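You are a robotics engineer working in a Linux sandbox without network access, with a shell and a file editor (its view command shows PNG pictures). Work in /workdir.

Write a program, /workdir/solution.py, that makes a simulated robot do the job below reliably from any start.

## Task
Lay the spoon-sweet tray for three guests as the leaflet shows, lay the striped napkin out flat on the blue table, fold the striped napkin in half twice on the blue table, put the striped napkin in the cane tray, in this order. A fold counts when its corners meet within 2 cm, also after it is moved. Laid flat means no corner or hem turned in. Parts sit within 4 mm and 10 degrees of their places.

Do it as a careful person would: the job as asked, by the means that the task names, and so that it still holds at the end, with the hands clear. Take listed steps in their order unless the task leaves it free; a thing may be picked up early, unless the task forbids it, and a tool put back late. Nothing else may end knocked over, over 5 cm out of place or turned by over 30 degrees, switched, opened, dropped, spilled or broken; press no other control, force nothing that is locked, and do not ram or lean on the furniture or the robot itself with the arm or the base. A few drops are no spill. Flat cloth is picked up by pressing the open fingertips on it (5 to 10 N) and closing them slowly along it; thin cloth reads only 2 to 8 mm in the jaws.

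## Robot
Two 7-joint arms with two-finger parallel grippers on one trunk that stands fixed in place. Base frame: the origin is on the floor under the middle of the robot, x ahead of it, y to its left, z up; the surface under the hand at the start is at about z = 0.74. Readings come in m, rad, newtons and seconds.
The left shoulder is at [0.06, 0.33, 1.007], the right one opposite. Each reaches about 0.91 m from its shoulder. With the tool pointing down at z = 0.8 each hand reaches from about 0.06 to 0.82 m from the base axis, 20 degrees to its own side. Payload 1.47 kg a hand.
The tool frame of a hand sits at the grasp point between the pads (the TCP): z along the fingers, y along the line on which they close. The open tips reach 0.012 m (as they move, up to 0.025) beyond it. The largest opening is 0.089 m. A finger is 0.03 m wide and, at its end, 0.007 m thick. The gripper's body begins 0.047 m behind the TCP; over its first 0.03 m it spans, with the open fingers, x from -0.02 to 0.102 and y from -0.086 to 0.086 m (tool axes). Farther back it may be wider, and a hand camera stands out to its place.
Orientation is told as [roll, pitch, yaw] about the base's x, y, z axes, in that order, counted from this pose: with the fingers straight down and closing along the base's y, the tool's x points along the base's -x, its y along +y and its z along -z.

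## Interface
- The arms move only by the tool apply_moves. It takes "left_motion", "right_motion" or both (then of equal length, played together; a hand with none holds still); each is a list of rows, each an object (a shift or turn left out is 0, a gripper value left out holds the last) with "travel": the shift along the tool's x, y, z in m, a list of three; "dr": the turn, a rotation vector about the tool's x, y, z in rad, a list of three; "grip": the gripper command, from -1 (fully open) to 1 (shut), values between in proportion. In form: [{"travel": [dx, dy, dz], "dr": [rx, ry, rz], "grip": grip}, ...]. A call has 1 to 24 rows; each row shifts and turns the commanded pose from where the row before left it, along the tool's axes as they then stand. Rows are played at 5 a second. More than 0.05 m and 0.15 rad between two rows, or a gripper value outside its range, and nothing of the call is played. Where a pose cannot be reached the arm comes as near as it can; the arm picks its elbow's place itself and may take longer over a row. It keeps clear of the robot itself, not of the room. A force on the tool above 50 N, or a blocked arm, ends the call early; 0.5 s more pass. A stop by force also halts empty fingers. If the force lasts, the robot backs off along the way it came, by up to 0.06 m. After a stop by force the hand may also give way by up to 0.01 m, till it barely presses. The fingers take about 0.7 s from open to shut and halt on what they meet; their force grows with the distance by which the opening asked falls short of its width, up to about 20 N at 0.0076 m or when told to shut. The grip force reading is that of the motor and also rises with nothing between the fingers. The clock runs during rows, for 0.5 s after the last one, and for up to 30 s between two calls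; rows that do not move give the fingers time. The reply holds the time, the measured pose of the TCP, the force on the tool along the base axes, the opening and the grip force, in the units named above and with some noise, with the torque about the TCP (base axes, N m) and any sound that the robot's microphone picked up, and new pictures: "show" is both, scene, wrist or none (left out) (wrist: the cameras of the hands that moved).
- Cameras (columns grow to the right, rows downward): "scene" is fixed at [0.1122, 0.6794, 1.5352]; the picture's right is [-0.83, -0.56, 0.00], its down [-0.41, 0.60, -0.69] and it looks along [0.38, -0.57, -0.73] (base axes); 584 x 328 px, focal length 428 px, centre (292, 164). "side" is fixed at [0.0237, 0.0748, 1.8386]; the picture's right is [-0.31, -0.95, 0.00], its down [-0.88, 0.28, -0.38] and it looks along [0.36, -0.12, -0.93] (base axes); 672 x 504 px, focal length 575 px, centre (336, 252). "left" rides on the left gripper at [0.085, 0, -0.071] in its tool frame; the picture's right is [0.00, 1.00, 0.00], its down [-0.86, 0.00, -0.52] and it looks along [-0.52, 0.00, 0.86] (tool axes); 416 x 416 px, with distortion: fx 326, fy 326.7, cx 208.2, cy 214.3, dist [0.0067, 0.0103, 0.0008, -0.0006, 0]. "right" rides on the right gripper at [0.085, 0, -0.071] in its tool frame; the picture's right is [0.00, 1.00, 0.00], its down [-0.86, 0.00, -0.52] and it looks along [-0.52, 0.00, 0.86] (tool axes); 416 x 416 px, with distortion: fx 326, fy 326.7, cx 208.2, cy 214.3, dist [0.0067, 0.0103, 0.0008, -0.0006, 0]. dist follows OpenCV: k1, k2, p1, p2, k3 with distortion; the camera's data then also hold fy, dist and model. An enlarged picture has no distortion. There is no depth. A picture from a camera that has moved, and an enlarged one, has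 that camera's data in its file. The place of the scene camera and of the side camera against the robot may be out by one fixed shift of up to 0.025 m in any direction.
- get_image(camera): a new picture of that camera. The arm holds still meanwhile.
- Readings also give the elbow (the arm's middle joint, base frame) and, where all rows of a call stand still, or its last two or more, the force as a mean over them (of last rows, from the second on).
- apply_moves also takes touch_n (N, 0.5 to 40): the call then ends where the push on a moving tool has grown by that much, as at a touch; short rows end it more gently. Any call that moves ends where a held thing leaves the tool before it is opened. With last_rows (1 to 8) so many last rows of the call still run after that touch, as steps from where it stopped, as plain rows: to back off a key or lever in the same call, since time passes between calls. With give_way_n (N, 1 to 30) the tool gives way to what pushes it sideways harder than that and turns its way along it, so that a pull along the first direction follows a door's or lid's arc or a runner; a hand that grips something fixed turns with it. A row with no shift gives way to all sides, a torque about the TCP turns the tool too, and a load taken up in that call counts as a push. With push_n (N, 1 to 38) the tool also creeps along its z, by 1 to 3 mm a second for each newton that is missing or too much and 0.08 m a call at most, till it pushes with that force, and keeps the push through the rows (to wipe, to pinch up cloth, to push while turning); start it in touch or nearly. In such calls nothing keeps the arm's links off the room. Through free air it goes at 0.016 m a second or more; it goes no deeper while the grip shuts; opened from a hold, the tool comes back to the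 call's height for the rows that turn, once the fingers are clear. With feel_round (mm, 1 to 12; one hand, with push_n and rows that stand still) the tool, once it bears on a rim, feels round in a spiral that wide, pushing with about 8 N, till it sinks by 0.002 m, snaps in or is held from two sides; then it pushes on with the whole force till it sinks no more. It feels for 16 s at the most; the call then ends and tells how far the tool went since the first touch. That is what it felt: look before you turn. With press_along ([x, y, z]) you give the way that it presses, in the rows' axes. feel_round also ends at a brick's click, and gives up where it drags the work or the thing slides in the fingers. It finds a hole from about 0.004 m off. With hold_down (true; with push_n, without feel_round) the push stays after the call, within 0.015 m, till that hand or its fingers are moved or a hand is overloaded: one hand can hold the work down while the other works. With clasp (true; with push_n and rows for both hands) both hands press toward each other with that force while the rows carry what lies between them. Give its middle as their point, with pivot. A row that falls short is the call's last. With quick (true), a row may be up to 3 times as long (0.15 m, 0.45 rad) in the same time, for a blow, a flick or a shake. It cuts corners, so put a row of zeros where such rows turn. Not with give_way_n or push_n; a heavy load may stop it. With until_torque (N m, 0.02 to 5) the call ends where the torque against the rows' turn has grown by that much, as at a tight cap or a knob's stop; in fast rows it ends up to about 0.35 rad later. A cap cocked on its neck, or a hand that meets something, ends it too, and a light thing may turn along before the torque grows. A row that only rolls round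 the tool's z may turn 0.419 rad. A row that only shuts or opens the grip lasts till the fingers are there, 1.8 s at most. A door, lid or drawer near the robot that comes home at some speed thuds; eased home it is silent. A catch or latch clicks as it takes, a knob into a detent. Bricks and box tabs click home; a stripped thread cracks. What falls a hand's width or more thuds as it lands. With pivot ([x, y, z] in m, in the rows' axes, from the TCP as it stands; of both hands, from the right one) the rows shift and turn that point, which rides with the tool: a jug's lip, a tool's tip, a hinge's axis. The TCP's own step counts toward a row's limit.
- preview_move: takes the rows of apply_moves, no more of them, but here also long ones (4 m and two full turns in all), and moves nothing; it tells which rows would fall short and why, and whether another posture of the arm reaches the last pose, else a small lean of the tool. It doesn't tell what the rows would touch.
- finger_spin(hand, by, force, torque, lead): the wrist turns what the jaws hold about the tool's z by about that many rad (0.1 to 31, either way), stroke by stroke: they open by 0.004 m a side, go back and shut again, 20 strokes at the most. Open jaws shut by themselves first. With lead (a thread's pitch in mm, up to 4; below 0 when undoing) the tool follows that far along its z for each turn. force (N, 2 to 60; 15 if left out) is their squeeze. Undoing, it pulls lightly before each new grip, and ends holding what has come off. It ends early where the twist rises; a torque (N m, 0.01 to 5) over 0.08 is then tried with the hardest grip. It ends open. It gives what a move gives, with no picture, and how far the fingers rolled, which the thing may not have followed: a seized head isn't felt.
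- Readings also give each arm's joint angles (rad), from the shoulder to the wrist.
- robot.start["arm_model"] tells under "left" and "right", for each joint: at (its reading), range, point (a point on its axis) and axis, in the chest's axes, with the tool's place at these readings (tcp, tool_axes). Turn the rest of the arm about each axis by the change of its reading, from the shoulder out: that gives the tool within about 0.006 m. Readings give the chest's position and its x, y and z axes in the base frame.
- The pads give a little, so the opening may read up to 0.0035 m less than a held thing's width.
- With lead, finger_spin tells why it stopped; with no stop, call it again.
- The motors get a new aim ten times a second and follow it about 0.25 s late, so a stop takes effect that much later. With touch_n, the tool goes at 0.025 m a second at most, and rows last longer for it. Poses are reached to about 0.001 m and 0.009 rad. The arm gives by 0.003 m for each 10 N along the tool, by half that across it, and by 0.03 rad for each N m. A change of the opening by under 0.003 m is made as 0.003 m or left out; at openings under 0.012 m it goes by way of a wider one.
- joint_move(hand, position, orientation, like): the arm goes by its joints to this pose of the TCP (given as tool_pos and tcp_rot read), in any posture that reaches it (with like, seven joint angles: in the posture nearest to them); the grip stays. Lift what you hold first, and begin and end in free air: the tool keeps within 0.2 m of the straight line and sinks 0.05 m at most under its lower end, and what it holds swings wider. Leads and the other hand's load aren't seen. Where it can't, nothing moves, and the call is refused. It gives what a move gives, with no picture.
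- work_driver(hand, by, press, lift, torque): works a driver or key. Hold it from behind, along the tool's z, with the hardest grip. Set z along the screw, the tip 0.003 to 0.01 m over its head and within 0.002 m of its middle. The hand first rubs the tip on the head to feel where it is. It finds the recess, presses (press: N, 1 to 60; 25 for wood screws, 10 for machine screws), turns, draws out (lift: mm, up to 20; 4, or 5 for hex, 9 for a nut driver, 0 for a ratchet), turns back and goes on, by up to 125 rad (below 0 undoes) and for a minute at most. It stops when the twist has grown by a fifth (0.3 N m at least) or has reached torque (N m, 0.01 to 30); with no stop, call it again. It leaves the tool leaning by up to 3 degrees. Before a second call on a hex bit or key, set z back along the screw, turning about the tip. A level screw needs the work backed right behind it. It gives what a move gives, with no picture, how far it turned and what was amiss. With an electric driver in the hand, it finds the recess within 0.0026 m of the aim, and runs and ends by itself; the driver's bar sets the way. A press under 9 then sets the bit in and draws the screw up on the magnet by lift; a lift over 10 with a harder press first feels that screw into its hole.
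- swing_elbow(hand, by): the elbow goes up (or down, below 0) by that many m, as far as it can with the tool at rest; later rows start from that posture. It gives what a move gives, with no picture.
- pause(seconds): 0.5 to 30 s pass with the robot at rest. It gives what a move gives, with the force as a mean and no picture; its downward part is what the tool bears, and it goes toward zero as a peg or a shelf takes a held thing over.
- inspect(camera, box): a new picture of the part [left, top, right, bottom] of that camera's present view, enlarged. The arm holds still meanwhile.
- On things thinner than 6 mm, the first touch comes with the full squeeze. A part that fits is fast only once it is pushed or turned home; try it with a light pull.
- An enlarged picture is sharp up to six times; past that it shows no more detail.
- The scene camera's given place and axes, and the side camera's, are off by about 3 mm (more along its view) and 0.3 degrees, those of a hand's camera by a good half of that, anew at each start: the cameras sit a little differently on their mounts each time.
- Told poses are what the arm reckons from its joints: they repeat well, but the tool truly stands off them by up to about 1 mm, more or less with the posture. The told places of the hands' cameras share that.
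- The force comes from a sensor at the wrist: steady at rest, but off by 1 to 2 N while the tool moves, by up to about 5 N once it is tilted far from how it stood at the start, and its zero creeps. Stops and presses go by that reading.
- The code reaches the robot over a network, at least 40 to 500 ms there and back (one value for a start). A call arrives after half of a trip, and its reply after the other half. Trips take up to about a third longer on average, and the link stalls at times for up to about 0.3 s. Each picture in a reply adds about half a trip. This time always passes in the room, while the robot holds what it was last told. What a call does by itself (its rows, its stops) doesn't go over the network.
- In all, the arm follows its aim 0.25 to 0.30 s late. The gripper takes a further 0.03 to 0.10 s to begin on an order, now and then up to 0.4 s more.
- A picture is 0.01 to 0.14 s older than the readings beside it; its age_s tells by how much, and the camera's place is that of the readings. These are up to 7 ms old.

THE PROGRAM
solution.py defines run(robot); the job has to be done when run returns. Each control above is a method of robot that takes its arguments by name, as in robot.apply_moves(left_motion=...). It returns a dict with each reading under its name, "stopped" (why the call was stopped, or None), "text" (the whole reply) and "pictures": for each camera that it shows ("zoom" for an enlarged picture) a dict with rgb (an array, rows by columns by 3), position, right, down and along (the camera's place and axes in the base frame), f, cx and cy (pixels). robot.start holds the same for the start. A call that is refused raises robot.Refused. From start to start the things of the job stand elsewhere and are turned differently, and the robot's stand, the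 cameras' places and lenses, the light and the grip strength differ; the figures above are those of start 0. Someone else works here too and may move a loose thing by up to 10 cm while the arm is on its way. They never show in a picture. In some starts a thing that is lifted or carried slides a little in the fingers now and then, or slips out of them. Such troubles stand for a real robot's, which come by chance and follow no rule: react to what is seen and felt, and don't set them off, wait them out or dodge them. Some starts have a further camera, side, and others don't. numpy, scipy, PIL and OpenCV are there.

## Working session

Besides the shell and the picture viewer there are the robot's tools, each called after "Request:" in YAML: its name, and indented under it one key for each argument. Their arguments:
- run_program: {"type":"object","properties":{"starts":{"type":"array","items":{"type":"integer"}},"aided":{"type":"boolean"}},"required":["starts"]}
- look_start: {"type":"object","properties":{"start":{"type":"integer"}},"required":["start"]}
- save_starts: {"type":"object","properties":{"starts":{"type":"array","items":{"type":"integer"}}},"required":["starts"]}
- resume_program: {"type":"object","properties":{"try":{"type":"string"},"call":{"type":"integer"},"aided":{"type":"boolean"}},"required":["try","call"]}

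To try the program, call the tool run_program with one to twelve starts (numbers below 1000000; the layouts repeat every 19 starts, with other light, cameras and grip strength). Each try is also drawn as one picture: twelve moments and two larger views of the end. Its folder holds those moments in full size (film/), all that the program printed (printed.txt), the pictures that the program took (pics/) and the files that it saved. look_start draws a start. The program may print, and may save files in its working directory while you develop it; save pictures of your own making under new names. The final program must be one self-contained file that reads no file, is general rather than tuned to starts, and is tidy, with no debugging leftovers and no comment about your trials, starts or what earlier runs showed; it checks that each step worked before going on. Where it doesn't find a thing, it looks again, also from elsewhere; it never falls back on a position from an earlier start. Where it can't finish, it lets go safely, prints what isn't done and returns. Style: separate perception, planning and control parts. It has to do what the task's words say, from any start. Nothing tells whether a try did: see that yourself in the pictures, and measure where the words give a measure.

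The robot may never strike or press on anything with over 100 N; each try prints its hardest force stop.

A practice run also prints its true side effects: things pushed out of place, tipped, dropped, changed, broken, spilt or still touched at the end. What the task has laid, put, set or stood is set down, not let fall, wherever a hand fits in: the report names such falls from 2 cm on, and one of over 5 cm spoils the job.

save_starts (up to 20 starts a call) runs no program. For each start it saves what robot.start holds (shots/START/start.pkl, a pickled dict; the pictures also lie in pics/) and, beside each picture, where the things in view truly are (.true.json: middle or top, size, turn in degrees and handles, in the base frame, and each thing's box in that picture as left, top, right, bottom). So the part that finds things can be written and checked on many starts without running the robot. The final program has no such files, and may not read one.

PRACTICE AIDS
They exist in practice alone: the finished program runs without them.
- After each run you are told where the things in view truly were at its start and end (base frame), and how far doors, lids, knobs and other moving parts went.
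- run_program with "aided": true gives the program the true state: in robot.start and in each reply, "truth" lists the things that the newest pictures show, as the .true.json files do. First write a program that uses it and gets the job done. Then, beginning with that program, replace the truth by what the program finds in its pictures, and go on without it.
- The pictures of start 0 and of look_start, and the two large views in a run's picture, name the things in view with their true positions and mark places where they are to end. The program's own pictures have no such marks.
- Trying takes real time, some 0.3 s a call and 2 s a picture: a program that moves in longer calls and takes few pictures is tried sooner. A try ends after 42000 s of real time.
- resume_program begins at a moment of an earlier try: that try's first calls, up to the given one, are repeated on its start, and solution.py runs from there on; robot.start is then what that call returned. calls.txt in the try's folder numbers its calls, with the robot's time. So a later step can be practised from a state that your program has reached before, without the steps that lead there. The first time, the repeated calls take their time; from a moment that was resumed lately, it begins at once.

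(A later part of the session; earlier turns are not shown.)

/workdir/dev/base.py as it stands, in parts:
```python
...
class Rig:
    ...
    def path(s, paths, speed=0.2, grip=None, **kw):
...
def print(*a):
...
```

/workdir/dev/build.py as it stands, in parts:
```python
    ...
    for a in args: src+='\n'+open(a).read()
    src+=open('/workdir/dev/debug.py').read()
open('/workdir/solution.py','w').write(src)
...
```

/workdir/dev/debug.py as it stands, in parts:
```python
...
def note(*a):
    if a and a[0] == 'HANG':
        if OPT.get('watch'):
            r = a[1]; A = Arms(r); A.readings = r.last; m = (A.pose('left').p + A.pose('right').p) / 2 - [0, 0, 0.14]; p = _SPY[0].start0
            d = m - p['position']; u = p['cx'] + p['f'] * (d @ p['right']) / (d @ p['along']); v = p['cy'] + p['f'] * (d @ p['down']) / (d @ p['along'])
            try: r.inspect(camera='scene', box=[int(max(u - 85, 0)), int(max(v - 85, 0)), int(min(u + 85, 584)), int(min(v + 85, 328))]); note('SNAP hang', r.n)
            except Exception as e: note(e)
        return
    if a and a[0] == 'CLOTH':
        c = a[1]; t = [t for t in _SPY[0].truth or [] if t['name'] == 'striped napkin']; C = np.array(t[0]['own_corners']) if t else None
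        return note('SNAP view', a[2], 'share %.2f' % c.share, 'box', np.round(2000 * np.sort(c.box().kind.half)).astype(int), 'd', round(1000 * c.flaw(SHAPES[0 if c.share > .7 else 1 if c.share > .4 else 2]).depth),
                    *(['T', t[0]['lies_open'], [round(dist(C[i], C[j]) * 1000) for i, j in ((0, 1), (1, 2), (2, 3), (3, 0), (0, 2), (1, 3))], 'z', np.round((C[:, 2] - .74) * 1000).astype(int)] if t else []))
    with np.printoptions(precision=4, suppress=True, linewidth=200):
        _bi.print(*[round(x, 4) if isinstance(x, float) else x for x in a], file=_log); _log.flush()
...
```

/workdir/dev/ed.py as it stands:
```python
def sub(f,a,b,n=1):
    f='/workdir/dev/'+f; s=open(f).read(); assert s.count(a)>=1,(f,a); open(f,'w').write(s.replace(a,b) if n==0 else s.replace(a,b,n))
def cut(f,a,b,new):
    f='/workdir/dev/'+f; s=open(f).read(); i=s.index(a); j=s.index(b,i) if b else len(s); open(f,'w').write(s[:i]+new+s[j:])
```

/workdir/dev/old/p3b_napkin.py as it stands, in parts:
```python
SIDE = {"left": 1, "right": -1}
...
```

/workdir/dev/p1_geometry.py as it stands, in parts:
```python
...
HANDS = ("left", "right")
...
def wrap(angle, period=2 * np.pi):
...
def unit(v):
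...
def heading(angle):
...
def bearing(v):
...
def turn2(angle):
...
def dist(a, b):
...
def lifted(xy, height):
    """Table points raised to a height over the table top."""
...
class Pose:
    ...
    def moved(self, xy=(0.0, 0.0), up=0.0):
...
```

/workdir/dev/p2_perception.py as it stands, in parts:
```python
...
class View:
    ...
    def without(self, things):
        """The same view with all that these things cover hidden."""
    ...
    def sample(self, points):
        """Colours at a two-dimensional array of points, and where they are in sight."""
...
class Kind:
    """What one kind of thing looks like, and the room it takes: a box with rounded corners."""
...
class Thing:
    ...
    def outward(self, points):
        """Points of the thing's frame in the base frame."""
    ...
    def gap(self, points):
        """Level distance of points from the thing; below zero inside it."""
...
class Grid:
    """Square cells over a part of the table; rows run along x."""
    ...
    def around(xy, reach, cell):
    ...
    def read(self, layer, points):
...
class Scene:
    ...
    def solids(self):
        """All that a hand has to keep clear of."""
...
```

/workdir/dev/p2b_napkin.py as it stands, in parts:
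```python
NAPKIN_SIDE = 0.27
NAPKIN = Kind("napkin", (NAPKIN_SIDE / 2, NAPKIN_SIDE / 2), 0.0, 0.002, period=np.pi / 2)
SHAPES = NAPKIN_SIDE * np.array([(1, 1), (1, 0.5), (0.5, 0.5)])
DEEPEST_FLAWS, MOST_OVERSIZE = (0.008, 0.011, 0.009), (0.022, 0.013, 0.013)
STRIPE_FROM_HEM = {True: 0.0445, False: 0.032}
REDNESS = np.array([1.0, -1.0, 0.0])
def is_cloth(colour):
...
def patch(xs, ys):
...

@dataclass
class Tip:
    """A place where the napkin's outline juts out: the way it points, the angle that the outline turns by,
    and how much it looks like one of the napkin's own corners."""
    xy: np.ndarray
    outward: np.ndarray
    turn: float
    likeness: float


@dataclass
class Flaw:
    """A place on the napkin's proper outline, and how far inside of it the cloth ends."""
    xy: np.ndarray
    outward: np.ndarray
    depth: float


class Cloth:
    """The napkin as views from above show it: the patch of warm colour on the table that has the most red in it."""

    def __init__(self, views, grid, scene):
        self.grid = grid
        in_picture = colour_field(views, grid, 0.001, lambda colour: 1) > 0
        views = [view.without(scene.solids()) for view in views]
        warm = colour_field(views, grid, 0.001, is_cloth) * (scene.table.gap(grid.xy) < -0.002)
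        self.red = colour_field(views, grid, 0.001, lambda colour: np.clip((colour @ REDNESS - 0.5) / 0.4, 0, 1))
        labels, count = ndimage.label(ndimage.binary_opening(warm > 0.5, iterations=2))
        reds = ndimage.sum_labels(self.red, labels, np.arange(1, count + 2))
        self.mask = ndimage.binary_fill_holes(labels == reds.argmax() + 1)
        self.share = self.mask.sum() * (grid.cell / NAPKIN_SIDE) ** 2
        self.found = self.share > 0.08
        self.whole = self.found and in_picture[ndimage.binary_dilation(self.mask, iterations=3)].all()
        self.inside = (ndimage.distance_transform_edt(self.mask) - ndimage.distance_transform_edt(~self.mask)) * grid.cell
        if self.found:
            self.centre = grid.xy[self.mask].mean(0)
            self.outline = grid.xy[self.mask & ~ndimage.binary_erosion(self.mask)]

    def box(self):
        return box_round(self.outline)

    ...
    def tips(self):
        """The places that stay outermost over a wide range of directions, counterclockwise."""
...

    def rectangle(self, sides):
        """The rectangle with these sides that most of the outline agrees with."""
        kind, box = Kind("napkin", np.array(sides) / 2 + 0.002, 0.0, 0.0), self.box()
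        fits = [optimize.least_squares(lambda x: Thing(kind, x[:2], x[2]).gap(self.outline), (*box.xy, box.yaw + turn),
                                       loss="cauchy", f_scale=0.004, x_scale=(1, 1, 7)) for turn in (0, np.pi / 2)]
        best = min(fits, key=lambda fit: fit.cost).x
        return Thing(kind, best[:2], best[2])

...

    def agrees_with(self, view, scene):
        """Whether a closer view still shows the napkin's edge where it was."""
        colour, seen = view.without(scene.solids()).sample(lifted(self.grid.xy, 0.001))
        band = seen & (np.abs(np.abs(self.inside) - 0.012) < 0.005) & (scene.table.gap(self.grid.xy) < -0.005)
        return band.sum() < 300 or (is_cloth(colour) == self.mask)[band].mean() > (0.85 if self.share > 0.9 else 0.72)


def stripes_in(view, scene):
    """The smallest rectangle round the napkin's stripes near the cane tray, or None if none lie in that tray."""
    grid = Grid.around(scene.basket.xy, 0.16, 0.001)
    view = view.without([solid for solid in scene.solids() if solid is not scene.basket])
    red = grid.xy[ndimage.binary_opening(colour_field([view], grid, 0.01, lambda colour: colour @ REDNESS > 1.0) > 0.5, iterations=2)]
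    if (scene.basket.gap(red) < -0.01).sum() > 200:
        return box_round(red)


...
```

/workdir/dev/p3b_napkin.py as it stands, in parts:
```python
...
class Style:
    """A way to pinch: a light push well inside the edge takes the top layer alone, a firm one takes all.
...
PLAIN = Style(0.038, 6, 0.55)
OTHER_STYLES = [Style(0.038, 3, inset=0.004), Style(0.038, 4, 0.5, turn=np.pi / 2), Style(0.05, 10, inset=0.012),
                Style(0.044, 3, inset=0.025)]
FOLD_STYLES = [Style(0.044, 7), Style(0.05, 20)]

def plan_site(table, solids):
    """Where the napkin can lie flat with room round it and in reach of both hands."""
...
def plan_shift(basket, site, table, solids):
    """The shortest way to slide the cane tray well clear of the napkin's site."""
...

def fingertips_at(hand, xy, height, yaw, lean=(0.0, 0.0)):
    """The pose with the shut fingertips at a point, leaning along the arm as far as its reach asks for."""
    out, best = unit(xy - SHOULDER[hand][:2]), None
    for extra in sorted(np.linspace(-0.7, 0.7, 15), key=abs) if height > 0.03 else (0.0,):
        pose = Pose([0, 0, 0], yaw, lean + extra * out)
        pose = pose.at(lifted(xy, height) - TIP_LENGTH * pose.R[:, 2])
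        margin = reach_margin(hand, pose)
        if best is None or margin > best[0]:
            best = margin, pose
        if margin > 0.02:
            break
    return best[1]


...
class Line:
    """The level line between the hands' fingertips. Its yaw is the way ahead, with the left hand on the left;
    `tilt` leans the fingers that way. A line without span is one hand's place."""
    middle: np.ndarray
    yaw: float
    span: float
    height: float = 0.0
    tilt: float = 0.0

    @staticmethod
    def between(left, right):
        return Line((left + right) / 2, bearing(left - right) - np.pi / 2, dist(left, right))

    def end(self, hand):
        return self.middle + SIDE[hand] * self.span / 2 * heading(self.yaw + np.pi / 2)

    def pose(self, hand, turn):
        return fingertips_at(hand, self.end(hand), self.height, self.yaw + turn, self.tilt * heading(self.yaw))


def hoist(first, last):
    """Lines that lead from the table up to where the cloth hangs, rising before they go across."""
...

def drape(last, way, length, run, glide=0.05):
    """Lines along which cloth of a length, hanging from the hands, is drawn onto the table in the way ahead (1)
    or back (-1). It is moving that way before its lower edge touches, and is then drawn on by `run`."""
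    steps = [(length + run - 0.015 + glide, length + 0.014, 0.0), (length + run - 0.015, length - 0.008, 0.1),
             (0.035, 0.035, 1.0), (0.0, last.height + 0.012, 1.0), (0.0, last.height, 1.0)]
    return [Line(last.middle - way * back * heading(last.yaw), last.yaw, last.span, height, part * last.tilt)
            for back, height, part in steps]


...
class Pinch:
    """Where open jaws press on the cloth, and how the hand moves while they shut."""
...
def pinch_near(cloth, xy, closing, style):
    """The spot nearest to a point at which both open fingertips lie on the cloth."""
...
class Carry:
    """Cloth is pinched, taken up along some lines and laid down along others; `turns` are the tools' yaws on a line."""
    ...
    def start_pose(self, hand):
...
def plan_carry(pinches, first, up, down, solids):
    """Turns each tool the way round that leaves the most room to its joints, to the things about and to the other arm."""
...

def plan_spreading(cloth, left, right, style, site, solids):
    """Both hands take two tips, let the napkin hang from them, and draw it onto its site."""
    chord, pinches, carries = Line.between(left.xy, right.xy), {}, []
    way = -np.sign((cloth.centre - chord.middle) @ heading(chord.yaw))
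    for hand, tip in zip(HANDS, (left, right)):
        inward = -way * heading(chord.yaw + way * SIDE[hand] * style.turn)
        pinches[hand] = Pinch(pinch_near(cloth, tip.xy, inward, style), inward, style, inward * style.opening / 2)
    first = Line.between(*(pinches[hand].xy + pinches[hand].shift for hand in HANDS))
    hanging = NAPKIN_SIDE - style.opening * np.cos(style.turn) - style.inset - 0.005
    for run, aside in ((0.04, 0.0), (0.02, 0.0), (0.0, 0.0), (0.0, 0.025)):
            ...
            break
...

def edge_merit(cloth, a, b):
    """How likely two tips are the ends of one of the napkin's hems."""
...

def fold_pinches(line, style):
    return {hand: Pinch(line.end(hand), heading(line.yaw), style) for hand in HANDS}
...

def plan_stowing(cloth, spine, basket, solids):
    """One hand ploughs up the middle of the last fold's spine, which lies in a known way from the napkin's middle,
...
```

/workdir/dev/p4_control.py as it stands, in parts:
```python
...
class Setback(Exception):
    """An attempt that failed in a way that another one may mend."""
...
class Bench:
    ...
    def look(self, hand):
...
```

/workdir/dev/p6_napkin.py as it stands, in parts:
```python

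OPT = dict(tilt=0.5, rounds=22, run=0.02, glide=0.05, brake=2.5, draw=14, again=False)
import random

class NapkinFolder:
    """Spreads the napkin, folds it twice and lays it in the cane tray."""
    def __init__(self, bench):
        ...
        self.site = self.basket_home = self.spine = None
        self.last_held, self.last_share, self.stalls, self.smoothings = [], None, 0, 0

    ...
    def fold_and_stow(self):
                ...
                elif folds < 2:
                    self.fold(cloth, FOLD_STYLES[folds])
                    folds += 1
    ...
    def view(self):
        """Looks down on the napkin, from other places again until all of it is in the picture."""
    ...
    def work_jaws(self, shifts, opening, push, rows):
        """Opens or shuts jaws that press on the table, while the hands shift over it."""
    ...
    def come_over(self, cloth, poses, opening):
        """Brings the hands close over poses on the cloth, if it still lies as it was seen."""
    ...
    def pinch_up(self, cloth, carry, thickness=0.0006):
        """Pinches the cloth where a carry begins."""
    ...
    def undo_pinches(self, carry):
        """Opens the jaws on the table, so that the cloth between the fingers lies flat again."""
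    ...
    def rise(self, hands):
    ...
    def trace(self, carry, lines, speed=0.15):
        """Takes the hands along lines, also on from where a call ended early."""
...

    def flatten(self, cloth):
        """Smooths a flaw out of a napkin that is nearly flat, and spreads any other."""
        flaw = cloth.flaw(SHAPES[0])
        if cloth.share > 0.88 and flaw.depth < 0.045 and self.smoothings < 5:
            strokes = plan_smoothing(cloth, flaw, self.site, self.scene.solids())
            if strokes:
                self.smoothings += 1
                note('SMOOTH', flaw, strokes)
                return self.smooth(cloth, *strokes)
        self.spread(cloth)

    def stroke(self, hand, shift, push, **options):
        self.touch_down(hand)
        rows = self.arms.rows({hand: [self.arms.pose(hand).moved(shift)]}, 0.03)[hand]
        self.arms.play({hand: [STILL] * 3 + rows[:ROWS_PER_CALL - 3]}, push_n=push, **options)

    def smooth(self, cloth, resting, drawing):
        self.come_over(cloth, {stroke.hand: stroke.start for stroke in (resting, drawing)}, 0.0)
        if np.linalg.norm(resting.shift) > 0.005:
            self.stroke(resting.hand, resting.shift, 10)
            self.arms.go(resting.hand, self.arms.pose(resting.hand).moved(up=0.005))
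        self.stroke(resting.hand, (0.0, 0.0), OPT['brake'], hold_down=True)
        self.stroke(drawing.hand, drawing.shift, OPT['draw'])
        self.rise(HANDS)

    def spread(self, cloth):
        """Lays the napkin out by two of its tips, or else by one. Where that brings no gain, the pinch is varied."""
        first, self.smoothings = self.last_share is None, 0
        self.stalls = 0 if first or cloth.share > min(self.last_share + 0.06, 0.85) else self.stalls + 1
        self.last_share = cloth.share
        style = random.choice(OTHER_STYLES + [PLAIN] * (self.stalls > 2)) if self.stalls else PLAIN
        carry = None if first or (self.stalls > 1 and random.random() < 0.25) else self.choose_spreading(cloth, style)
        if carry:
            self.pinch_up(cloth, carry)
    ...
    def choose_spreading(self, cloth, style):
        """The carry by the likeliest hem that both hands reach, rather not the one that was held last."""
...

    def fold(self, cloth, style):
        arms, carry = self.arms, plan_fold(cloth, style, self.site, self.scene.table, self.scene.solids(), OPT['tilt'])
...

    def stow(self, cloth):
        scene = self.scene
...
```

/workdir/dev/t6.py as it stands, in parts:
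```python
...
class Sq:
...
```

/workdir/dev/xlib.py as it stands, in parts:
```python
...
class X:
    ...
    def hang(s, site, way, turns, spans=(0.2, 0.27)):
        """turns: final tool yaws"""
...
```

View /workdir/v/a.png

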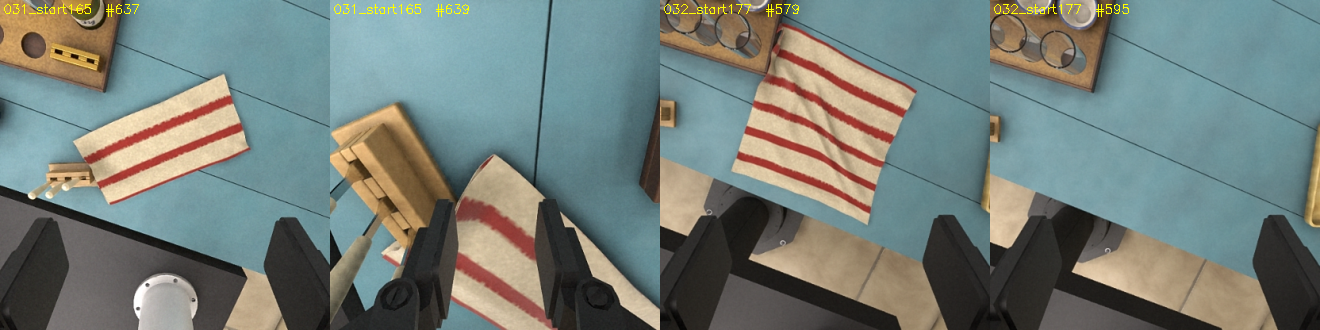

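```bash
cd /workdir/dev; tail -32 ../runs/032_start180/log.txt | cut -c1-210; echo; grep -n "SNAP view 703" -A22 ../runs/032_start172/log.txt | cut -c1-210
```

```text
SMOOTH Flaw(xy=array([ 0.6336, -0.3327]), outward=array([ 0.9994, -0.0338]), depth=np.float64(0.035)) (Stroke(hand='right', start=P(0.5636 -0.3303 h0.0250 y-1.60 l0.00,0.00), shift=array([ 0.0267, -0.007 ])), S
  #715 t1871/3863 travel<come_over<smooth R P(0.5641 -0.3302 h0.1298 y4.68 l0.00,0.00) F[-0.9,1.1,0.5] w0.0000 g17
  #716 t1877/3867 travel<come_over<smooth L P(0.3209 -0.2393 h0.1685 y2.92 l-0.00,0.00) F[1.1,-1.1,-0.2] w0.0000 g17
  #717 t1878/3868 travel<come_over<smooth L P(0.3245 -0.2687 h0.1323 y2.89 l-0.00,0.00) F[1.6,-1.5,-0.3] w0.0000 g17
  #718 pic right look<come_over<smooth [[0.438,-0.133,0.741],[0.269,-0.265,0.75],[0.405,-0.481,0.748],[0.579,-0.321,0.759]] 0.86
  #719 t1880/3870 come_over<smooth<flatten L P(0.3264 -0.2685 h0.0421 y2.88 l0.00,0.00) F[1.0,-0.9,0.0] w0.0000 g17 R P(0.5635 -0.3299 h0.0416 y4.68 l-0.00,0.00) F[-0.7,1.6,0.6] w0.0000 g16
  #720 t1882/3874 touch_down<stroke<smooth R P(0.5643 -0.3310 h0.0255 y4.68 l0.00,0.00) F[-0.9,1.3,1.0] w0.0000 g17 touch
  #721 t1884/3881 stroke<smooth<flatten R P(0.5929 -0.3366 h0.0253 y4.68 l0.01,0.00) F[-3.5,2.0,10.4] w0.0000 g16
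  #722 t1886/3884 smooth<flatten<fold_and_stow R P(0.5909 -0.3372 h0.0253 y4.68 l0.00,0.00) F[-1.2,1.8,4.2] w0.0000 g16
  #723 t1887/3887 touch_down<stroke<smooth R P(0.5908 -0.3373 h0.0253 y4.68 l0.00,0.00) F[-1.0,1.2,1.5] w0.0000 g17 touch
  #724 t1888/3891 stroke<smooth<flatten R P(0.5910 -0.3372 h0.0253 y4.68 l0.00,0.00) F[-1.2,1.1,2.5] w0.0000 g17
  #725 t1890/3897 touch_down<stroke<smooth L P(0.3259 -0.2684 h0.0256 y2.88 l-0.00,0.00) F[1.7,-0.9,0.4] w0.0000 g17 touch
  #726 t1895/3911 stroke<smooth<flatten L P(0.2552 -0.2494 h0.0256 y2.89 l0.02,-0.01) F[11.7,-3.1,18.1] w0.0000 g18
  #727 t1896/3917 rise<smooth<flatten L P(0.2458 -0.2482 h0.0807 y2.88 l0.00,0.00) F[1.4,-0.6,-0.3] w0.0000 g17 R P(0.5904 -0.3371 h0.0963 y4.68 l0.00,0.00) F[-0.9,1.1,0.3] w0.0000 g17
  #728 t1902/3927 travel<park<take_turn L P(0.2504 0.5817 h0.3477 y4.05 l0.00,-0.00) F[2.2,-0.7,-0.7] w0.0000 g17
  #729 t1903/3929 travel<park<take_turn L P(0.2506 0.6204 h0.3609 y4.10 l0.00,0.00) F[1.2,-1.1,0.3] w0.0000 g18
  #730 t1909/3939 travel<find_basket<slide_basket R P(0.5014 -0.5827 h0.2328 y2.62 l0.30,-0.17) F[-0.6,1.0,0.0] w0.0887 g0
  #731 pic right look<find_basket<slide_basket [[0.324,-0.089,0.741],[0.16,-0.232,0.747],[0.253,-0.437,0.748],[0.243,-0.244,0.742]] 0.54
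   refresh cane tray [ 0.5217 -0.5943] [ 0.0001 -0.0002] -0.0003 1.0
  #732 t1913/3949 travel<slide_basket<persist R P(0.5743 -0.6690 h0.0792 y3.76 l0.00,0.00) F[-1.1,1.4,0.4] w0.0217 g0
  #733 t1914/3951 slide_basket<persist<tidy_away R P(0.5758 -0.6697 h0.0551 y3.77 l-0.00,-0.00) F[-1.2,1.3,0.4] w0.0217 g0
  #734 t1916/3953 slide_basket<persist<tidy_away R P(0.5753 -0.6685 h0.0378 y3.76 l-0.00,0.00) F[-1.1,1.2,0.5] w0.0217 g0
  #735 t1918/3958 set_opening<slide_basket<persist R P(0.5755 -0.6686 h0.0381 y3.76 l-0.00,0.00) F[-1.4,1.1,0.6] w0.0053 g20
RIM 0.0053 [-0.0682  0.1213]
  #736 t1920/3964 slide_basket<persist<tidy_away R P(0.5064 -0.5472 h0.0381 y3.76 l-0.00,-0.00) F[-1.0,1.4,0.3] w0.0047 g20
  #737 t1921/3967 set_opening<slide_basket<persist R P(0.5064 -0.5471 h0.0381 y3.76 l-0.00,0.00) F[-1.1,1.2,0.3] w0.0161 g0
  #738 t1923/3970 slide_basket<persist<tidy_away R P(0.5070 -0.5474 h0.0900 y3.76 l0.00,0.00) F[-1.0,1.2,0.1] w0.0161 g0
  #739 t1926/3977 travel<find_basket<slide_basket R P(0.4304 -0.4649 h0.2329 y2.80 l0.32,-0.12) F[-0.8,0.8,0.1] w0.0887 g0
  #740 pic right look<find_basket<slide_basket [[0.324,-0.089,0.741],[0.16,-0.232,0.747],[0.253,-0.437,0.748],[0.243,-0.244,0.742]] 0.54
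   refresh cane tray [ 0.4522 -0.4712] [-0.0006  0.0012] -0.0072 1.0
TROUBLE the napkin is not laid flat and folded
  #741 t1930/3983 travel<park R P(0.2501 -0.6214 h0.3597 y2.20 l-0.00,0.00) F[-1.1,1.6,0.3] w0.0887 g0

898:SNAP view 703 share 0.33 box [165 205] d 30 T 0.38 [119, 169, 188, 183, 256, 77] z [-81   1   5  42]
899-OPT brake=2.5 draw=18 glide=0.05 run=0.02
900-EDGE Tip(0.400 0.134 t0.9 l1.00) Tip(0.551 0.015 t1.5 l1.00) 1.3366 -0.049
901-EDGE Tip(0.393 -0.032 t0.6 l0.41) Tip(0.551 0.015 t1.5 l1.00) 1.3218 -0.064
902-EDGE Tip(0.551 0.015 t1.5 l1.00) Tip(0.393 -0.032 t0.6 l0.41) 1.3218 -0.051
903-EDGE Tip(0.338 0.005 t0.9 l0.52) Tip(0.551 0.015 t1.5 l1.00) 1.0571 -0.0439
904-EDGE Tip(0.551 0.015 t1.5 l1.00) Tip(0.338 0.005 t0.9 l0.52) 1.0571 -0.041
905-EDGE Tip(0.400 0.134 t0.9 l1.00) Tip(0.338 0.005 t0.9 l0.52) 0.9104 -0.0134
906-EDGE Tip(0.400 0.134 t0.9 l1.00) Tip(0.393 -0.032 t0.6 l0.41) 0.0591 -0.0179
907-EDGE Tip(0.551 0.015 t1.5 l1.00) Tip(0.338 0.076 t0.8 l0.52) 0.0505 -0.0443
908-EDGE Tip(0.338 0.076 t0.8 l0.52) Tip(0.551 0.015 t1.5 l1.00) 0.0505 -0.0487
909-EDGE Tip(0.338 0.076 t0.8 l0.52) Tip(0.393 -0.032 t0.6 l0.41) -0.0621 -0.0537
910-EDGE Tip(0.501 0.109 t0.5 l0.38) Tip(0.338 0.076 t0.8 l0.52) -0.1495 -0.0474
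911-EDGE Tip(0.338 0.076 t0.8 l0.52) Tip(0.501 0.109 t0.5 l0.38) -0.1495 -0.067
912-TUG Tip(0.400 0.134 t0.9 l1.00) Line(0.354 -0.122 y2.54 s0.000 h0.025 t0.0) 0.0121
913-  #704 t1761/3579 travel<come_over<pinch_up R P(0.4412 0.0852 h0.1295 y5.03 l-0.00,0.00) F[-0.3,-0.2,0.4] w0.0500 g0
914-  #705 pic right look<come_over<pinch_up [[0.311,0.009,0.659],[0.387,0.049,0.741],[0.552,0.015,0.745],[0.396,0.114,0.782]] 0.38
915-  #706 t1762/3581 come_over<pinch_up<spread R P(0.4416 0.0850 h0.0426 y5.03 l0.00,-0.00) F[-0.6,0.1,0.6] w0.0500 g0
916-  #707 t1764/3587 touch_down<work_jaws<pinch_up R P(0.4413 0.0846 h0.0266 y5.03 l-0.00,-0.00) F[-0.2,0.0,1.6] w0.0500 g0 touch
917-  #708 t1769/3601 work_jaws<pinch_up<spread R P(0.4419 0.0868 h0.0277 y5.03 l0.01,0.01) F[-2.1,-0.7,10.1] w0.0099 g25
918-PINCH r9.9 0.0121 Style(opening=0.05, push=10, cover=1.0, inset=0.012, turn=0.0)
919-  #709 t1771/3610 trace<spread<flatten R P(0.3533 -0.1241 h0.0283 y5.68 l-0.00,-0.01) F[-0.5,-0.5,3.9] w0.0099 g25
920-  #710 t1773/3615 touch_down<work_jaws<undo_pinches R P(0.3537 -0.1248 h0.0284 y5.68 l-0.00,-0.01) F[-0.4,0.2,2.6] w0.0097 g25 touch
```

```bash
cd /workdir/dev; mkdir -p old/v32; cp p*.py debug.py xg.py old/v32/; cat > /tmp/e1.py <<'E'
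from ed import *
# ---------- perception
f='p2b_napkin.py'
cut(f,'SHAPES =','STRIPE_FROM_HEM','''SHORTEST_SIDES = np.array([(0.26, 0.26), (0.122, 0.255), (0.12, 0.12)])
LONGEST_SIDES = np.array([(0.29, 0.29), (0.15, 0.292), (0.152, 0.158)])
DEEPEST_FLAWS = (0.0085, 0.016, 0.016)
''')
cut(f,'    def rectangle(self','    def agrees_with','''    def frame(self):
        """The points where straight lines along the four sides meet."""
        corners, lines = self.corners(), []
        for a, b in zip(corners, np.roll(corners, -1, 0)):
            along, across = ((self.outline - a) @ turn2(bearing(b - a))).T
            side = self.outline[(np.abs(along - dist(a, b) / 2) < 0.43 * dist(a, b) + 0.002) & (np.abs(across) < 0.05)]
            dx, dy, x, y = cv2.fitLine(np.float32(1000 * side), cv2.DIST_HUBER, 2, 0.01, 0.01).ravel()
            lines.append((dy, -dx, (dy * x - dx * y) / 1000))
        pairs = [np.array([lines[k - 1], lines[k]]) for k in range(4)]
        return np.array([np.linalg.lstsq(pair[:, :2], pair[:, 2], rcond=None)[0] for pair in pairs])

    def flaw(self):
        """Where the napkin falls shortest of its frame."""
        frame = self.frame()
        spots = np.vstack(np.linspace(frame, np.roll(frame, 1, 0), 40))
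        worst = spots[self.grid.read(self.inside, spots).argmin()]
        ranges = np.linalg.norm(self.outline - worst, axis=1)
        near = self.outline[ranges < 1.15 * ranges.min() + 1e-4].mean(0)
        return Flaw(worst, unit(unit(worst - near) + unit(worst - self.centre)), -self.grid.read(self.inside, worst))

    def lies_folded(self, folds):
        """Whether the outline is that of the napkin folded so many times, with no corner or hem turned in."""
        sides = np.array([np.sort(np.linalg.norm(four - np.roll(four, 1, 0), axis=1)) for four in (self.corners(), self.frame())])
        return ((sides > SHORTEST_SIDES[folds].repeat(2)).all() and (sides < LONGEST_SIDES[folds].repeat(2)).all()
                and self.flaw().depth < DEEPEST_FLAWS[folds])

''')
sub(f,'''def stripes_in(''','''def corner_near(view, guess, outward, scene):
    """The napkin's outermost point in some way near a guess, or None where that is not in plain sight."""
    grid = Grid.around(guess, 0.07, 0.001)
    colour, seen = view.without(scene.solids()).sample(lifted(grid.xy, 0.002))
    cloth = grid.xy[ndimage.binary_opening(seen & is_cloth(colour) & (scene.table.gap(grid.xy) < 0), iterations=2)]
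    if len(cloth) > 200:
        corner = cloth[(cloth @ outward).argmax()]
        if grid.read(ndimage.binary_erosion(seen, iterations=6), corner):
            return corner


def stripes_in(''')
# ---------- planning
f='p3b_napkin.py'
sub(f,'FOLD_STYLES = [Style(0.044, 7), Style(0.05, 20)]','FOLD_STYLES = [Style(0.038, 5, 0.6), Style(0.038, 8, 0.6)]')
sub(f,'''    def pose(self, hand, turn):''','''    def moved(self, ahead, height):
        return replace(self, middle=self.middle + ahead * heading(self.yaw), height=height)

    def pose(self, hand, turn):''')
sub(f,'''    `tilt` leans the fingers that way. A line without span is one hand's place."""''','''    A line without span is one hand's place."""''')
sub(f,'''    height: float = 0.0
    tilt: float = 0.0
''','''    height: float = 0.0
''')
sub(f,'self.yaw + turn, self.tilt * heading(self.yaw))','self.yaw + turn)')
sub(f,'def fingertips_at(hand, xy, height, yaw, lean=(0.0, 0.0)):','def fingertips_at(hand, xy, height, yaw):')
sub(f,'for extra in sorted(np.linspace(-0.7','for lean in sorted(np.linspace(-0.7')
sub(f,'yaw, lean + extra * out)','yaw, lean * out)')
cut(f,'def drape(','@dataclass\nclass Pinch','''def touching_down(last, way, length, run):
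    """The two lines between which hanging cloth first touches the table, while it is already on its way."""
    return [last.moved(-way * (length + run + 0.035), length + 0.014), last.moved(-way * (length + run - 0.015), length - 0.008)]


def drape(last, way, length, run):
    """Lines along which cloth of a length, hanging from the hands, is drawn onto the table in the way ahead (1)
    or back (-1), and is drawn on by `run` to straighten it."""
    return touching_down(last, way, length, run) + [last.moved(-way * 0.035, 0.035), last.moved(0, last.height + 0.012), last]


''')
cut(f,'def plan_spreading(','def edge_merit','''def hem_pinches(cloth, hem, style):
    """Pinches that plough up the ends of a hem, the line that the hands then hold,
    the way ahead (1) or back (-1) that leads out of the napkin, and how much of it will hang."""
    way, pinches = -np.sign((cloth.centre - hem.middle) @ heading(hem.yaw)), {}
    for hand in HANDS:
        inward = -way * heading(hem.yaw + way * SIDE[hand] * style.turn)
        pinches[hand] = Pinch(pinch_near(cloth, hem.end(hand), inward, style), inward, style, inward * style.opening / 2)
    first = Line.between(*(pinches[hand].xy + pinches[hand].shift for hand in HANDS))
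    return pinches, first, way, NAPKIN_SIDE - style.opening * np.cos(style.turn) - style.inset - 0.005


def plan_spreading(cloth, left, right, style, site, solids):
    """Both hands take two tips, let the napkin hang from them, and draw it onto its site."""
    (pinches, first, way, hanging), carries = hem_pinches(cloth, Line.between(left.xy, right.xy), style), []
    for run, aside in ((0.04, 0.0), (0.02, 0.0), (0.0, 0.0), (0.0, 0.025)):
        last = Line(site.outward((way * (hanging - NAPKIN_SIDE / 2), aside)), first.yaw + wrap(site.yaw - first.yaw), first.span, 0.004)
        down = drape(last, way, hanging, run)
        widest = [replace(line, span=NAPKIN_SIDE + 0.006) for line in down]
        carries.append(plan_carry(pinches, first, hoist(first, down[0]), widest, solids))
        if carries[-1].margin > 0.008:
            break
    return max(carries, key=lambda carry: carry.margin)


def plan_wipe(flaw, solids):
    """Shut jaws press just inside a flaw and open, so that one finger holds the napkin and the other strokes outward."""
    xy, opening = flaw.xy - (2 * flaw.depth + 0.015) * flaw.outward, 2 * flaw.depth + 0.019
    pinch, line = Pinch(xy, flaw.outward, Style(opening, OPT['wipe']), flaw.outward * opening / 2), Line(xy, 0.0, 0.0, 0.01)
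    return max((plan_carry({hand: pinch}, line, [], [replace(line, middle=xy + pinch.shift)], solids) for hand in HANDS[::-1]),
               key=lambda carry: min(carry.margin, 0.01))


''')
cut(f,'def fold_pinches','def plan_stowing','''@dataclass
class Doubling:
    """A carry that lays the napkin's lower part one way, and its upper part back over that in the `way` given.
    `hem` is where the free hem is to lie; the hands hold the other hem's corners at `offsets` from them."""
    carry: Carry
    way: float
    upper: float
    hem: Line
    offsets: dict

    def upper_lines(self, hem):
        """The lines that bring the held hem over a hem on the table."""
        last = Line.between(*(hem.end(hand) + turn2(hem.yaw) @ self.offsets[hand] for hand in HANDS))
        last.span = self.carry.up[0].span
        steps = ((self.upper - 0.03, self.upper - OPT['sag']), (0.028, 0.03), (0.0, 0.018), (0.0, 0.008))
        return [last.moved(-self.way * back, height) for back, height in steps]

    def hanging_part(self, line):
        """The room that the napkin takes up below the hands."""
        return Thing(Kind("napkin", (0.05, line.span / 2 + 0.025), 0.0, line.height + 0.01), line.moved(-self.way * 0.04, 0).middle, line.yaw)


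def hems_of(cloth):
    """The sides of a four-cornered outline that are not much longer than the others, each both ways round."""
    corners = cloth.corners()
    hems = [Line.between(corners[k], corners[k - step]) for k in range(4) for step in (1, 3)]
    return [hem for hem in hems if hem.span < 1.4 * min(other.span for other in hems)]


def next_fold_margin(half, solids):
    """How well both hands can take one end of the napkin where it lies folded once."""
    lines = [Line(half.outward((0, end * 0.1)), half.yaw + turn * np.pi / 2, 0.12) for end in (-1, 1) for turn in (-1, 1)]
    return max(plan_carry({hand: Pinch(line.end(hand), heading(line.yaw), PLAIN) for hand in HANDS}, line, [], [], solids).margin
               for line in lines)


def plan_doubling(cloth, hems, lower, style, site, table, solids):
    """Both hands let the napkin hang by one of these hems and lay it down doubled, with a length `lower` beneath:
    on the left of the site, where both hands reach, and turned so that they can take it up again."""
    options, best = [], None
    for hem in hems:
        pinches, first, way, hanging = grip = hem_pinches(cloth, replace(hem, span=hem.span - 0.014), style)
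        if abs(wrap(first.yaw - site.yaw)) < 2.2 and plan_carry(pinches, first, [], [], solids).margin > -0.005:
            options += [(abs(swing) + 10 * dist(shift, (0, 0.03)), hem, grip, swing, shift) for swing, shift in itertools.product(
                np.linspace(-1.75, 1.75, 15), patch((-0.04, 0.0, 0.04), (-0.01, 0.03, 0.07)))]
    for _, hem, (pinches, first, way, hanging), swing, shift in sorted(options, key=lambda option: option[0]):
        half = Thing(Kind("napkin", (lower / 2, hem.span / 2), 0.0, 0.0), site.outward(shift), first.yaw + swing)
        ground = np.vstack([half.corners(), half.corners()[:, :2] @ np.eye(2, 3) + way * 0.03 * np.append(heading(half.yaw), 0)])
        margin = min(-table.gap(ground).max(), *(solid.gap(ground).min() - 0.005 for solid in solids))
        if best and margin < min(best.carry.margin, 0.01):
            continue
        if hem.span > 0.75 * NAPKIN_SIDE:
            margin = min(margin, next_fold_margin(half, solids) - 0.003 if lower < 0.15 else 0.1 * (0.4 - abs(wrap(half.yaw - site.yaw))))
        if best and margin < min(best.carry.margin, 0.01):
            continue
        middle, upper = Line(half.xy, half.yaw, first.span), hanging - lower
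        turning = middle.moved(-way * (lower / 2 + OPT['lag']), upper + 0.004)
        down = touching_down(turning.moved(-way * upper, 0), -way, hanging, OPT['lag'] + OPT['run']) + [turning]
        doubling = Doubling(Carry(pinches, {}, hoist(first, down[0]), down, 0.0), way, upper, replace(middle.moved(way * lower / 2, 0), span=hem.span),
                            {hand: (first.end(hand) - hem.end(hand)) @ turn2(hem.yaw) for hand in HANDS})
        checked = plan_carry(pinches, first, doubling.carry.up, down + doubling.upper_lines(doubling.hem), solids)
        doubling.carry = replace(checked, down=down, margin=min(checked.margin, margin))
        if best is None or doubling.carry.margin > best.carry.margin:
            best = doubling
        if best.carry.margin > 0.008:
            break
    return best


''')
# ---------- control
f='p6_napkin.py'
cut(f,'OPT = dict','class NapkinFolder','''OPT = dict(rounds=22, run=0.01, lag=0.03, sag=0.012, wipe=4, again=False)


''')
sub(f,'self.last_held, self.last_share, self.stalls, self.smoothings = [], None, 0, 0','self.last_held, self.wiped, self.last_share, self.stalls = [], [], None, 0')
sub(f,'self.fold(cloth, FOLD_STYLES[folds])','self.fold(cloth, folds)')
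cut(f,'    def flatten(','    def spread(','''    def flatten(self, cloth):
        """Wipes a flaw out of a napkin that is nearly flat, turns it over where that did not help, and spreads any other."""
        flaw = cloth.flaw()
        if cloth.share > 0.94 and DEEPEST_FLAWS[0] <= flaw.depth < 0.028:
            wipe = plan_wipe(flaw, self.scene.solids())
            if wipe.margin > 0 and all(dist(flaw.xy, spot) > 0.04 for spot in self.wiped):
                return self.wipe(cloth, flaw, wipe)
            hems = [hem for hem in hems_of(cloth) if dist(hem.middle, flaw.xy) > 0.24]
            doubling = plan_doubling(cloth, hems, 0.17, FOLD_STYLES[0], self.site, self.scene.table, self.scene.solids())
            if doubling and doubling.carry.margin > -0.002:
                return self.turn_over(cloth, doubling)
        self.spread(cloth)

    def wipe(self, cloth, flaw, carry):
        (hand, pinch), = carry.pinches.items()
        note('WIPE', hand, flaw, carry.margin)
        self.come_over(cloth, {hand: carry.start_pose(hand)}, 0.0)
        self.work_jaws({hand: pinch.shift}, pinch.style.opening, pinch.style.push, 10)
        self.rise([hand])
        self.wiped.append(flaw.xy)

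    def turn_over(self, cloth, doubling):
        """Lays the napkin with its free hem upside down, for the next spreading to take it by that hem."""
        carry, spine = doubling.carry, doubling.hem.moved(-doubling.way * 0.17, 0)
        note('FLIP', carry.down[-1], carry.margin)
        self.pinch_up(cloth, carry)
        self.trace(carry, carry.up + carry.down + doubling.upper_lines(doubling.hem.moved(-doubling.way * 0.07, 0)))
        self.undo_pinches(carry)
        self.scene.napkin, self.last_held, self.wiped, self.last_share = self.site.xy, [spine.end(hand) for hand in HANDS], [], 0.4

''')
sub(f,'''        first, self.smoothings = self.last_share is None, 0
''','''        first, self.wiped = self.last_share is None, []
''')
cut(f,'        style = random.choice','        if carry:','''        style = OTHER_STYLES[(self.stalls - 1) % len(OTHER_STYLES)] if self.stalls else PLAIN
        carry = None if first or self.stalls % 4 == 3 else self.choose_spreading(cloth, style)
''')
cut(f,'    def fold(self','    def stow(','''    def fold(self, cloth, folds):
        """Lays the lower half, and then the held hem on the free one as the hands' cameras see that."""
        scene = self.scene
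        doubling = plan_doubling(cloth, hems_of(cloth), NAPKIN_SIDE / 2, FOLD_STYLES[folds], self.site, scene.table, scene.solids())
        if not doubling:
            self.spread(cloth)
            raise Setback("it lies out of reach")
        carry, hem = doubling.carry, doubling.hem
        note('FOLD', carry.up[0], carry.down[-1], carry.margin, doubling.way)
        self.pinch_up(cloth, carry, (0.0006, 0.0026)[folds])
        self.trace(carry, carry.up + carry.down, 0.12)
        for step in range(3):
            line = doubling.upper_lines(hem)[step]
            self.trace(carry, [line], 0.08)
            hem = self.free_hem(doubling, hem, line)
        self.trace(carry, doubling.upper_lines(hem)[2:], 0.05)
        self.undo_pinches(carry)
        self.spine = bearing(-doubling.way * heading(hem.yaw))
        scene.napkin, self.last_held, self.last_share = hem.moved(-doubling.way * 0.07, 0).middle, [], 1.0

    def free_hem(self, doubling, hem, line):
        """Where the free hem lies, with the hands on a line over the napkin; as it was thought to if it is not seen."""
        corners = [corner_near(self.bench.look(hand).without([doubling.hanging_part(line)]), hem.end(hand),
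                               unit(hem.end(hand) - hem.moved(-doubling.way * hem.span / 2, 0).middle), self.scene) for hand in HANDS]
        note('HEM', hem, line, corners)
        shifts = [corner - hem.end(hand) for hand, corner in zip(HANDS, corners) if corner is not None]
        if len(shifts) == 2 and abs(dist(*corners) - hem.span) < 0.025:
            return Line.between(*corners)
        return replace(hem, middle=hem.middle + min(shifts, key=np.linalg.norm)) if shifts else hem

''')
sub('p3b_napkin.py','''Style(0.05, 10, inset=0.012),
                Style(0.044, 3, inset=0.025)]''','''PLAIN,
                Style(0.044, 3, inset=0.025), Style(0.05, 7, inset=0.012)]''')
sub('debug.py',"round(1000 * c.flaw(SHAPES[0 if c.share > .7 else 1 if c.share > .4 else 2]).depth),","round(1000 * c.flaw().depth),")
E
python3 /tmp/e1.py 2>&1 || PYTHONPATH=. python3 /tmp/e1.py; cat t6.py; cat t8.py | head -40
```

```text
Traceback (most recent call last):
  File "/tmp/e1.py", line 1, in <module>
    from ed import *
ModuleNotFoundError: No module named 'ed'
import sys,time; sys.path.insert(0,'/workdir/dev')
from t5 import *
Line.__repr__ = lambda s: 'Line(%.3f %.3f y%.2f s%.3f h%.3f t%.1f)' % (*s.middle, s.yaw, s.span, s.height, s.tilt)
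class Sq:
    def __init__(s,site,half):
        s.grid=Grid.around(site.xy,0.3,0.001); s.mask=(np.abs(site.inward(s.grid.xy))<half).all(-1); s.centre=site.xy; s.red=s.mask*0.0
        s.outline=s.grid.xy[s.mask&~ndimage.binary_erosion(s.mask)]
for k in ('covers','box','corners','tips','corner_likeness','misshape'): setattr(Sq,k,getattr(Cloth,k))
L=pickle.load(open('/workdir/dev/layouts.pk','rb'))
def scene(n):
    S=Scene(); o=L[n]
    def th(k,kind): t=o[k]; return Thing(kind,np.array((t.get('centre') or t.get('top'))[:2]),np.radians(t['yaw']))
    S.table=th('blue table',Kind('table',np.array(o['blue table']['size'][:2])/2,0,0)); S.tray=th('serving tray',TRAY); S.basket=th('cane tray',BASKET); S.block=th('fork block',BLOCK)
    S.leaflet=th('leaflet',LEAFLET); S.leaflet.yaw=wrap(S.leaflet.yaw+(np.pi/2 if o['leaflet']['size'][0]>0.3 else 0),np.pi)
    S.seated=[(k,p) for k in (JAR,GLASS,DISH) for p in POCKETS[k.name]]; S.forks_in_block=[]; S.forks_in_rack=list(SLOTS); return S
if __name__=='__main__':
  for n in range(19):
    S=scene(n); others=[t for t in S.solids() if t is not S.basket]; site=plan_site(S.table,others); sh=plan_shift(S.basket,site,S.table,others); S.basket.xy=S.basket.xy+sh
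    c=Sq(site,(.135,.135)); T=c.tips(); out=[]; t0=time.time()
    for l,r in []:
        y=wrap(Line.between(l.xy,r.xy).yaw-site.yaw)
        if dist(l.xy,r.xy)<0.3 and abs(y)<2.1:
            m=site.inward((l.xy+r.xy)/2); out.append('%s%+d:%.0f'%('far' if m[0]>.1 else 'near' if m[0]<-.1 else 'L' if m[1]>0 else 'R',round(y),1000*plan_spreading(c,l,r,site,S.solids()).margin))
    t1=time.time(); f1=plan_fold(c,site,S.table,S.solids(),0.7); c2=Sq(Thing(NAPKIN,f1.down[-1].middle+np.sign(f1.down[-1].tilt)*0.0455*heading(f1.down[-1].yaw),f1.down[-1].yaw),(.0675,.135)); f2=plan_fold(c2,site,S.table,S.solids(),0.7)
    room=min(min(t.gap(c.outline).min() for t in others),-S.table.gap(c.outline).max()); print(n,site.xy,'r%.0f'%(room*1000),'%.2f'%site.yaw,'sh %.2f gap %.3f'%(np.linalg.norm(sh),site.gap(S.basket.corners()).min()),*sorted(out),'| f1 %.0f y%.1f>%.1f t%.1f'%(f1.margin*1000,wrap(f1.up[0].yaw-site.yaw),wrap(f1.down[-1].yaw-site.yaw),f1.down[-1].tilt),'f2 %.0f y%.1f>%.1f t%.1f'%(f2.margin*1000,wrap(f2.up[0].yaw-site.yaw),wrap(f2.down[-1].yaw-site.yaw),f2.down[-1].tilt),'%.1f %.1f'%(t1-t0,time.time()-t1))
import sys; sys.path.insert(0,'/workdir/dev')
from t6 import *
for n in map(int,sys.argv[1:]) if sys.argv[1:] else range(19):
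    S=scene(n); others=[t for t in S.solids() if t is not S.basket]; site=plan_site(S.table,others); sh=plan_shift(S.basket,site,S.table,others); S.basket.xy=S.basket.xy+sh
    c=Sq(site,(.135,.135)); T=c.tips(); out={}; t0=time.time()
    for l,r in itertools.permutations(T,2):
        y=wrap(Line.between(l.xy,r.xy).yaw-site.yaw)
        if dist(l.xy,r.xy)<0.3 and abs(y)<2.1:
            m=site.inward((l.xy+r.xy)/2); k='far' if m[0]>.1 else 'near' if m[0]<-.1 else 'L' if m[1]>0 else 'R'; out[k]=max(out.get(k,-999),round(1000*plan_spreading(c,l,r,site,S.solids()).margin))
    t1=time.time(); f1=plan_fold(c,site,S.table,S.solids(),0.5); w=np.sign(f1.down[-1].tilt); c2=Sq(Thing(NAPKIN,f1.down[-1].middle+w*0.0455*heading(f1.down[-1].yaw),f1.down[-1].yaw),(.0675,.135)); f2=plan_fold(c2,site,S.table,S.solids(),0.5)
    w=np.sign(f2.down[-1].tilt); c3=Sq(Thing(NAPKIN,f2.down[-1].middle+w*0.0455*heading(f2.down[-1].yaw),f2.down[-1].yaw),(.0675,.0675)); st=plan_stowing(c3,f2.down[-1].yaw+np.pi*(w>0),S.basket,others)
    print(n,site.xy,'%.2f'%site.yaw,*['%s %d'%x for x in sorted(out.items())],'| f1 %.0f y%.1f>%.1f t%.1f'%(f1.margin*1000,wrap(f1.up[0].yaw-site.yaw),wrap(f1.down[-1].yaw-site.yaw),f1.down[-1].tilt),'f2 %.0f y%.1f>%.1f t%.1f'%(f2.margin*1000,wrap(f2.up[0].yaw-site.yaw),wrap(f2.down[-1].yaw-site.yaw),f2.down[-1].tilt),'stow %.0f'%(st.margin*1000),'%.1f %.1f'%(t1-t0,time.time()-t1),flush=True)
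```

```bash
cd /workdir/dev; sed -i "s/ t%.1f)' % (\*s.middle, s.yaw, s.span, s.height, s.tilt)/)' % (*s.middle, s.yaw, s.span, s.height)/" debug.py t6.py
python3 - <<'E'
from ed import *
cut('t6.py','class Sq:','L=pickle','''class Sq(Cloth):
    def __init__(s,site,half):
        s.grid=Grid.around(site.xy,0.3,0.001); s.mask=(np.abs(site.inward(s.grid.xy))<half).all(-1); s.centre=site.xy; s.red=s.mask*0.0
        s.outline=s.grid.xy[s.mask&~ndimage.binary_erosion(s.mask)]; s.inside=(ndimage.distance_transform_edt(s.mask)-ndimage.distance_transform_edt(~s.mask))*0.001
''')
cut('t6.py',"if __name__",None,'')
E
cat > t8.py <<'E'
import sys; sys.path.insert(0,'/workdir/dev')
from t6 import *
def half_of(d,w): return Sq(Thing(NAPKIN,d.hem.moved(-d.way*0.0675,0).middle,d.hem.yaw),(.0685,w))
for n in map(int,sys.argv[1:]) if sys.argv[1:] else range(19):
    S=scene(n); others=[t for t in S.solids() if t is not S.basket]; site=plan_site(S.table,others); sh=plan_shift(S.basket,site,S.table,others); S.basket.xy=S.basket.xy+sh
    c=Sq(site,(.137,.137)); T=c.tips(); out={}; t0=time.time()
    for l,r in itertools.permutations(T,2):
        y=wrap(Line.between(l.xy,r.xy).yaw-site.yaw)
        if dist(l.xy,r.xy)<0.3 and abs(y)<2.1:
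            m=site.inward((l.xy+r.xy)/2); k='far' if m[0]>.1 else 'near' if m[0]<-.1 else 'L' if m[1]>0 else 'R'; out[k]=max(out.get(k,-999),round(1000*plan_spreading(c,l,r,PLAIN,site,S.solids()).margin))
    t1=time.time(); f1=plan_doubling(c,hems_of(c),0.135,FOLD_STYLES[0],site,S.table,S.solids()); c2=half_of(f1,.137); t2=time.time()
    f2=plan_doubling(c2,hems_of(c2),0.135,FOLD_STYLES[1],site,S.table,S.solids()); t3=time.time()
    st=plan_stowing(half_of(f2,.0685),f2.hem.yaw+np.pi*(f2.way>0),S.basket,others)
    fl=[]
    for k in c.corners():
        d=plan_doubling(c,[h for h in hems_of(c) if dist(h.middle,k)>0.24],0.17,FOLD_STYLES[0],site,S.table,S.solids()); fl.append('%.0f/%.0f'%(d.carry.margin*1000 if d else -99,1000*plan_wipe(Flaw(k,unit(k-c.centre),0.012),S.solids()).margin))
    D=lambda f:'%.0f w%d y%.1f>%.1f %s'%(f.carry.margin*1000,f.way,wrap(f.carry.up[0].yaw-site.yaw),wrap(f.hem.yaw-site.yaw),np.round(100*site.inward(f.hem.moved(-f.way*.0675,0).middle)).astype(int))
    print(n,site.xy,'%.2f'%site.yaw,*['%s %d'%x for x in sorted(out.items())],'| f1',D(f1),'f2',D(f2),'stow %.0f'%(st.margin*1000),'flip/wipe',*fl,'%.0f %.0f'%(t2-t1,t3-t2),flush=True)
E
export OMP_NUM_THREADS=1; (python3 t8.py 0 1 2 3 4 5 6 7 8 9 > /tmp/a.txt 2>&1 &  python3 t8.py 10 11 12 13 14 15 16 17 18 > /tmp/b.txt 2>&1; wait); cat /tmp/a.txt /tmp/b.txt
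```

```text
0 [ 0.448 -0.24 ] 0.50 L 12 R -88 far 23 near 21 | f1 3 w1 y0.0>0.7 [ 4 -1] f2 2 w-1 y-0.8>-0.8 [-4  3] stow 24 flip/wipe 19/15 14/16 14/20 19/46 11 7
1 [ 0.496 -0.144] -0.00 L 15 R 16 far 10 near 19 | f1 3 w1 y0.1>1.0 [0 7] f2 -1 w1 y-0.6>-0.6 [ 4 -1] stow 23 flip/wipe 13/31 13/19 10/48 10/13 7 7
2 [ 0.468 -0.188] 0.15 L 18 R -1 far 9 near 18 | f1 3 w1 y1.6>1.3 [0 3] f2 5 w1 y-0.2>-0.2 [0 3] stow 26 flip/wipe 15/18 17/22 17/18 15/45 14 15
3 [ 0.488 -0.072] 0.15 L 28 R 8 far 38 near 21 | f1 3 w-1 y-1.5>-1.1 [4 3] f2 2 w1 y0.5>-0.2 [0 3] stow 34 flip/wipe 15/48 15/34 15/21 15/53 14 8
4 [ 0.496 -0.156] -0.00 L 13 R 13 far 14 near 18 | f1 3 w1 y0.1>1.0 [0 7] f2 -1 w1 y-0.6>-0.6 [ 4 -1] stow 36 flip/wipe 15/29 15/19 10/48 10/17 8 15
Traceback (most recent call last):
  File "/workdir/dev/t8.py", line 13, in <module>
    st=plan_stowing(half_of(f2,.0685),f2.hem.yaw+np.pi*(f2.way>0),S.basket,others)
                    ~~~~~~~^^^^^^^^^^
  File "/workdir/dev/t8.py", line 3, in half_of
    def half_of(d,w): return Sq(Thing(NAPKIN,d.hem.moved(-d.way*0.0675,0).middle,d.hem.yaw),(.0685,w))
                                             ^^^^^
AttributeError: 'NoneType' object has no attribute 'hem'
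Traceback (most recent call last):
  File "/workdir/dev/t8.py", line 13, in <module>
    st=plan_stowing(half_of(f2,.0685),f2.hem.yaw+np.pi*(f2.way>0),S.basket,others)
                    ~~~~~~~^^^^^^^^^^
  File "/workdir/dev/t8.py", line 3, in half_of
    def half_of(d,w): return Sq(Thing(NAPKIN,d.hem.moved(-d.way*0.0675,0).middle,d.hem.yaw),(.0685,w))
                                             ^^^^^
AttributeError: 'NoneType' object has no attribute 'hem'
```

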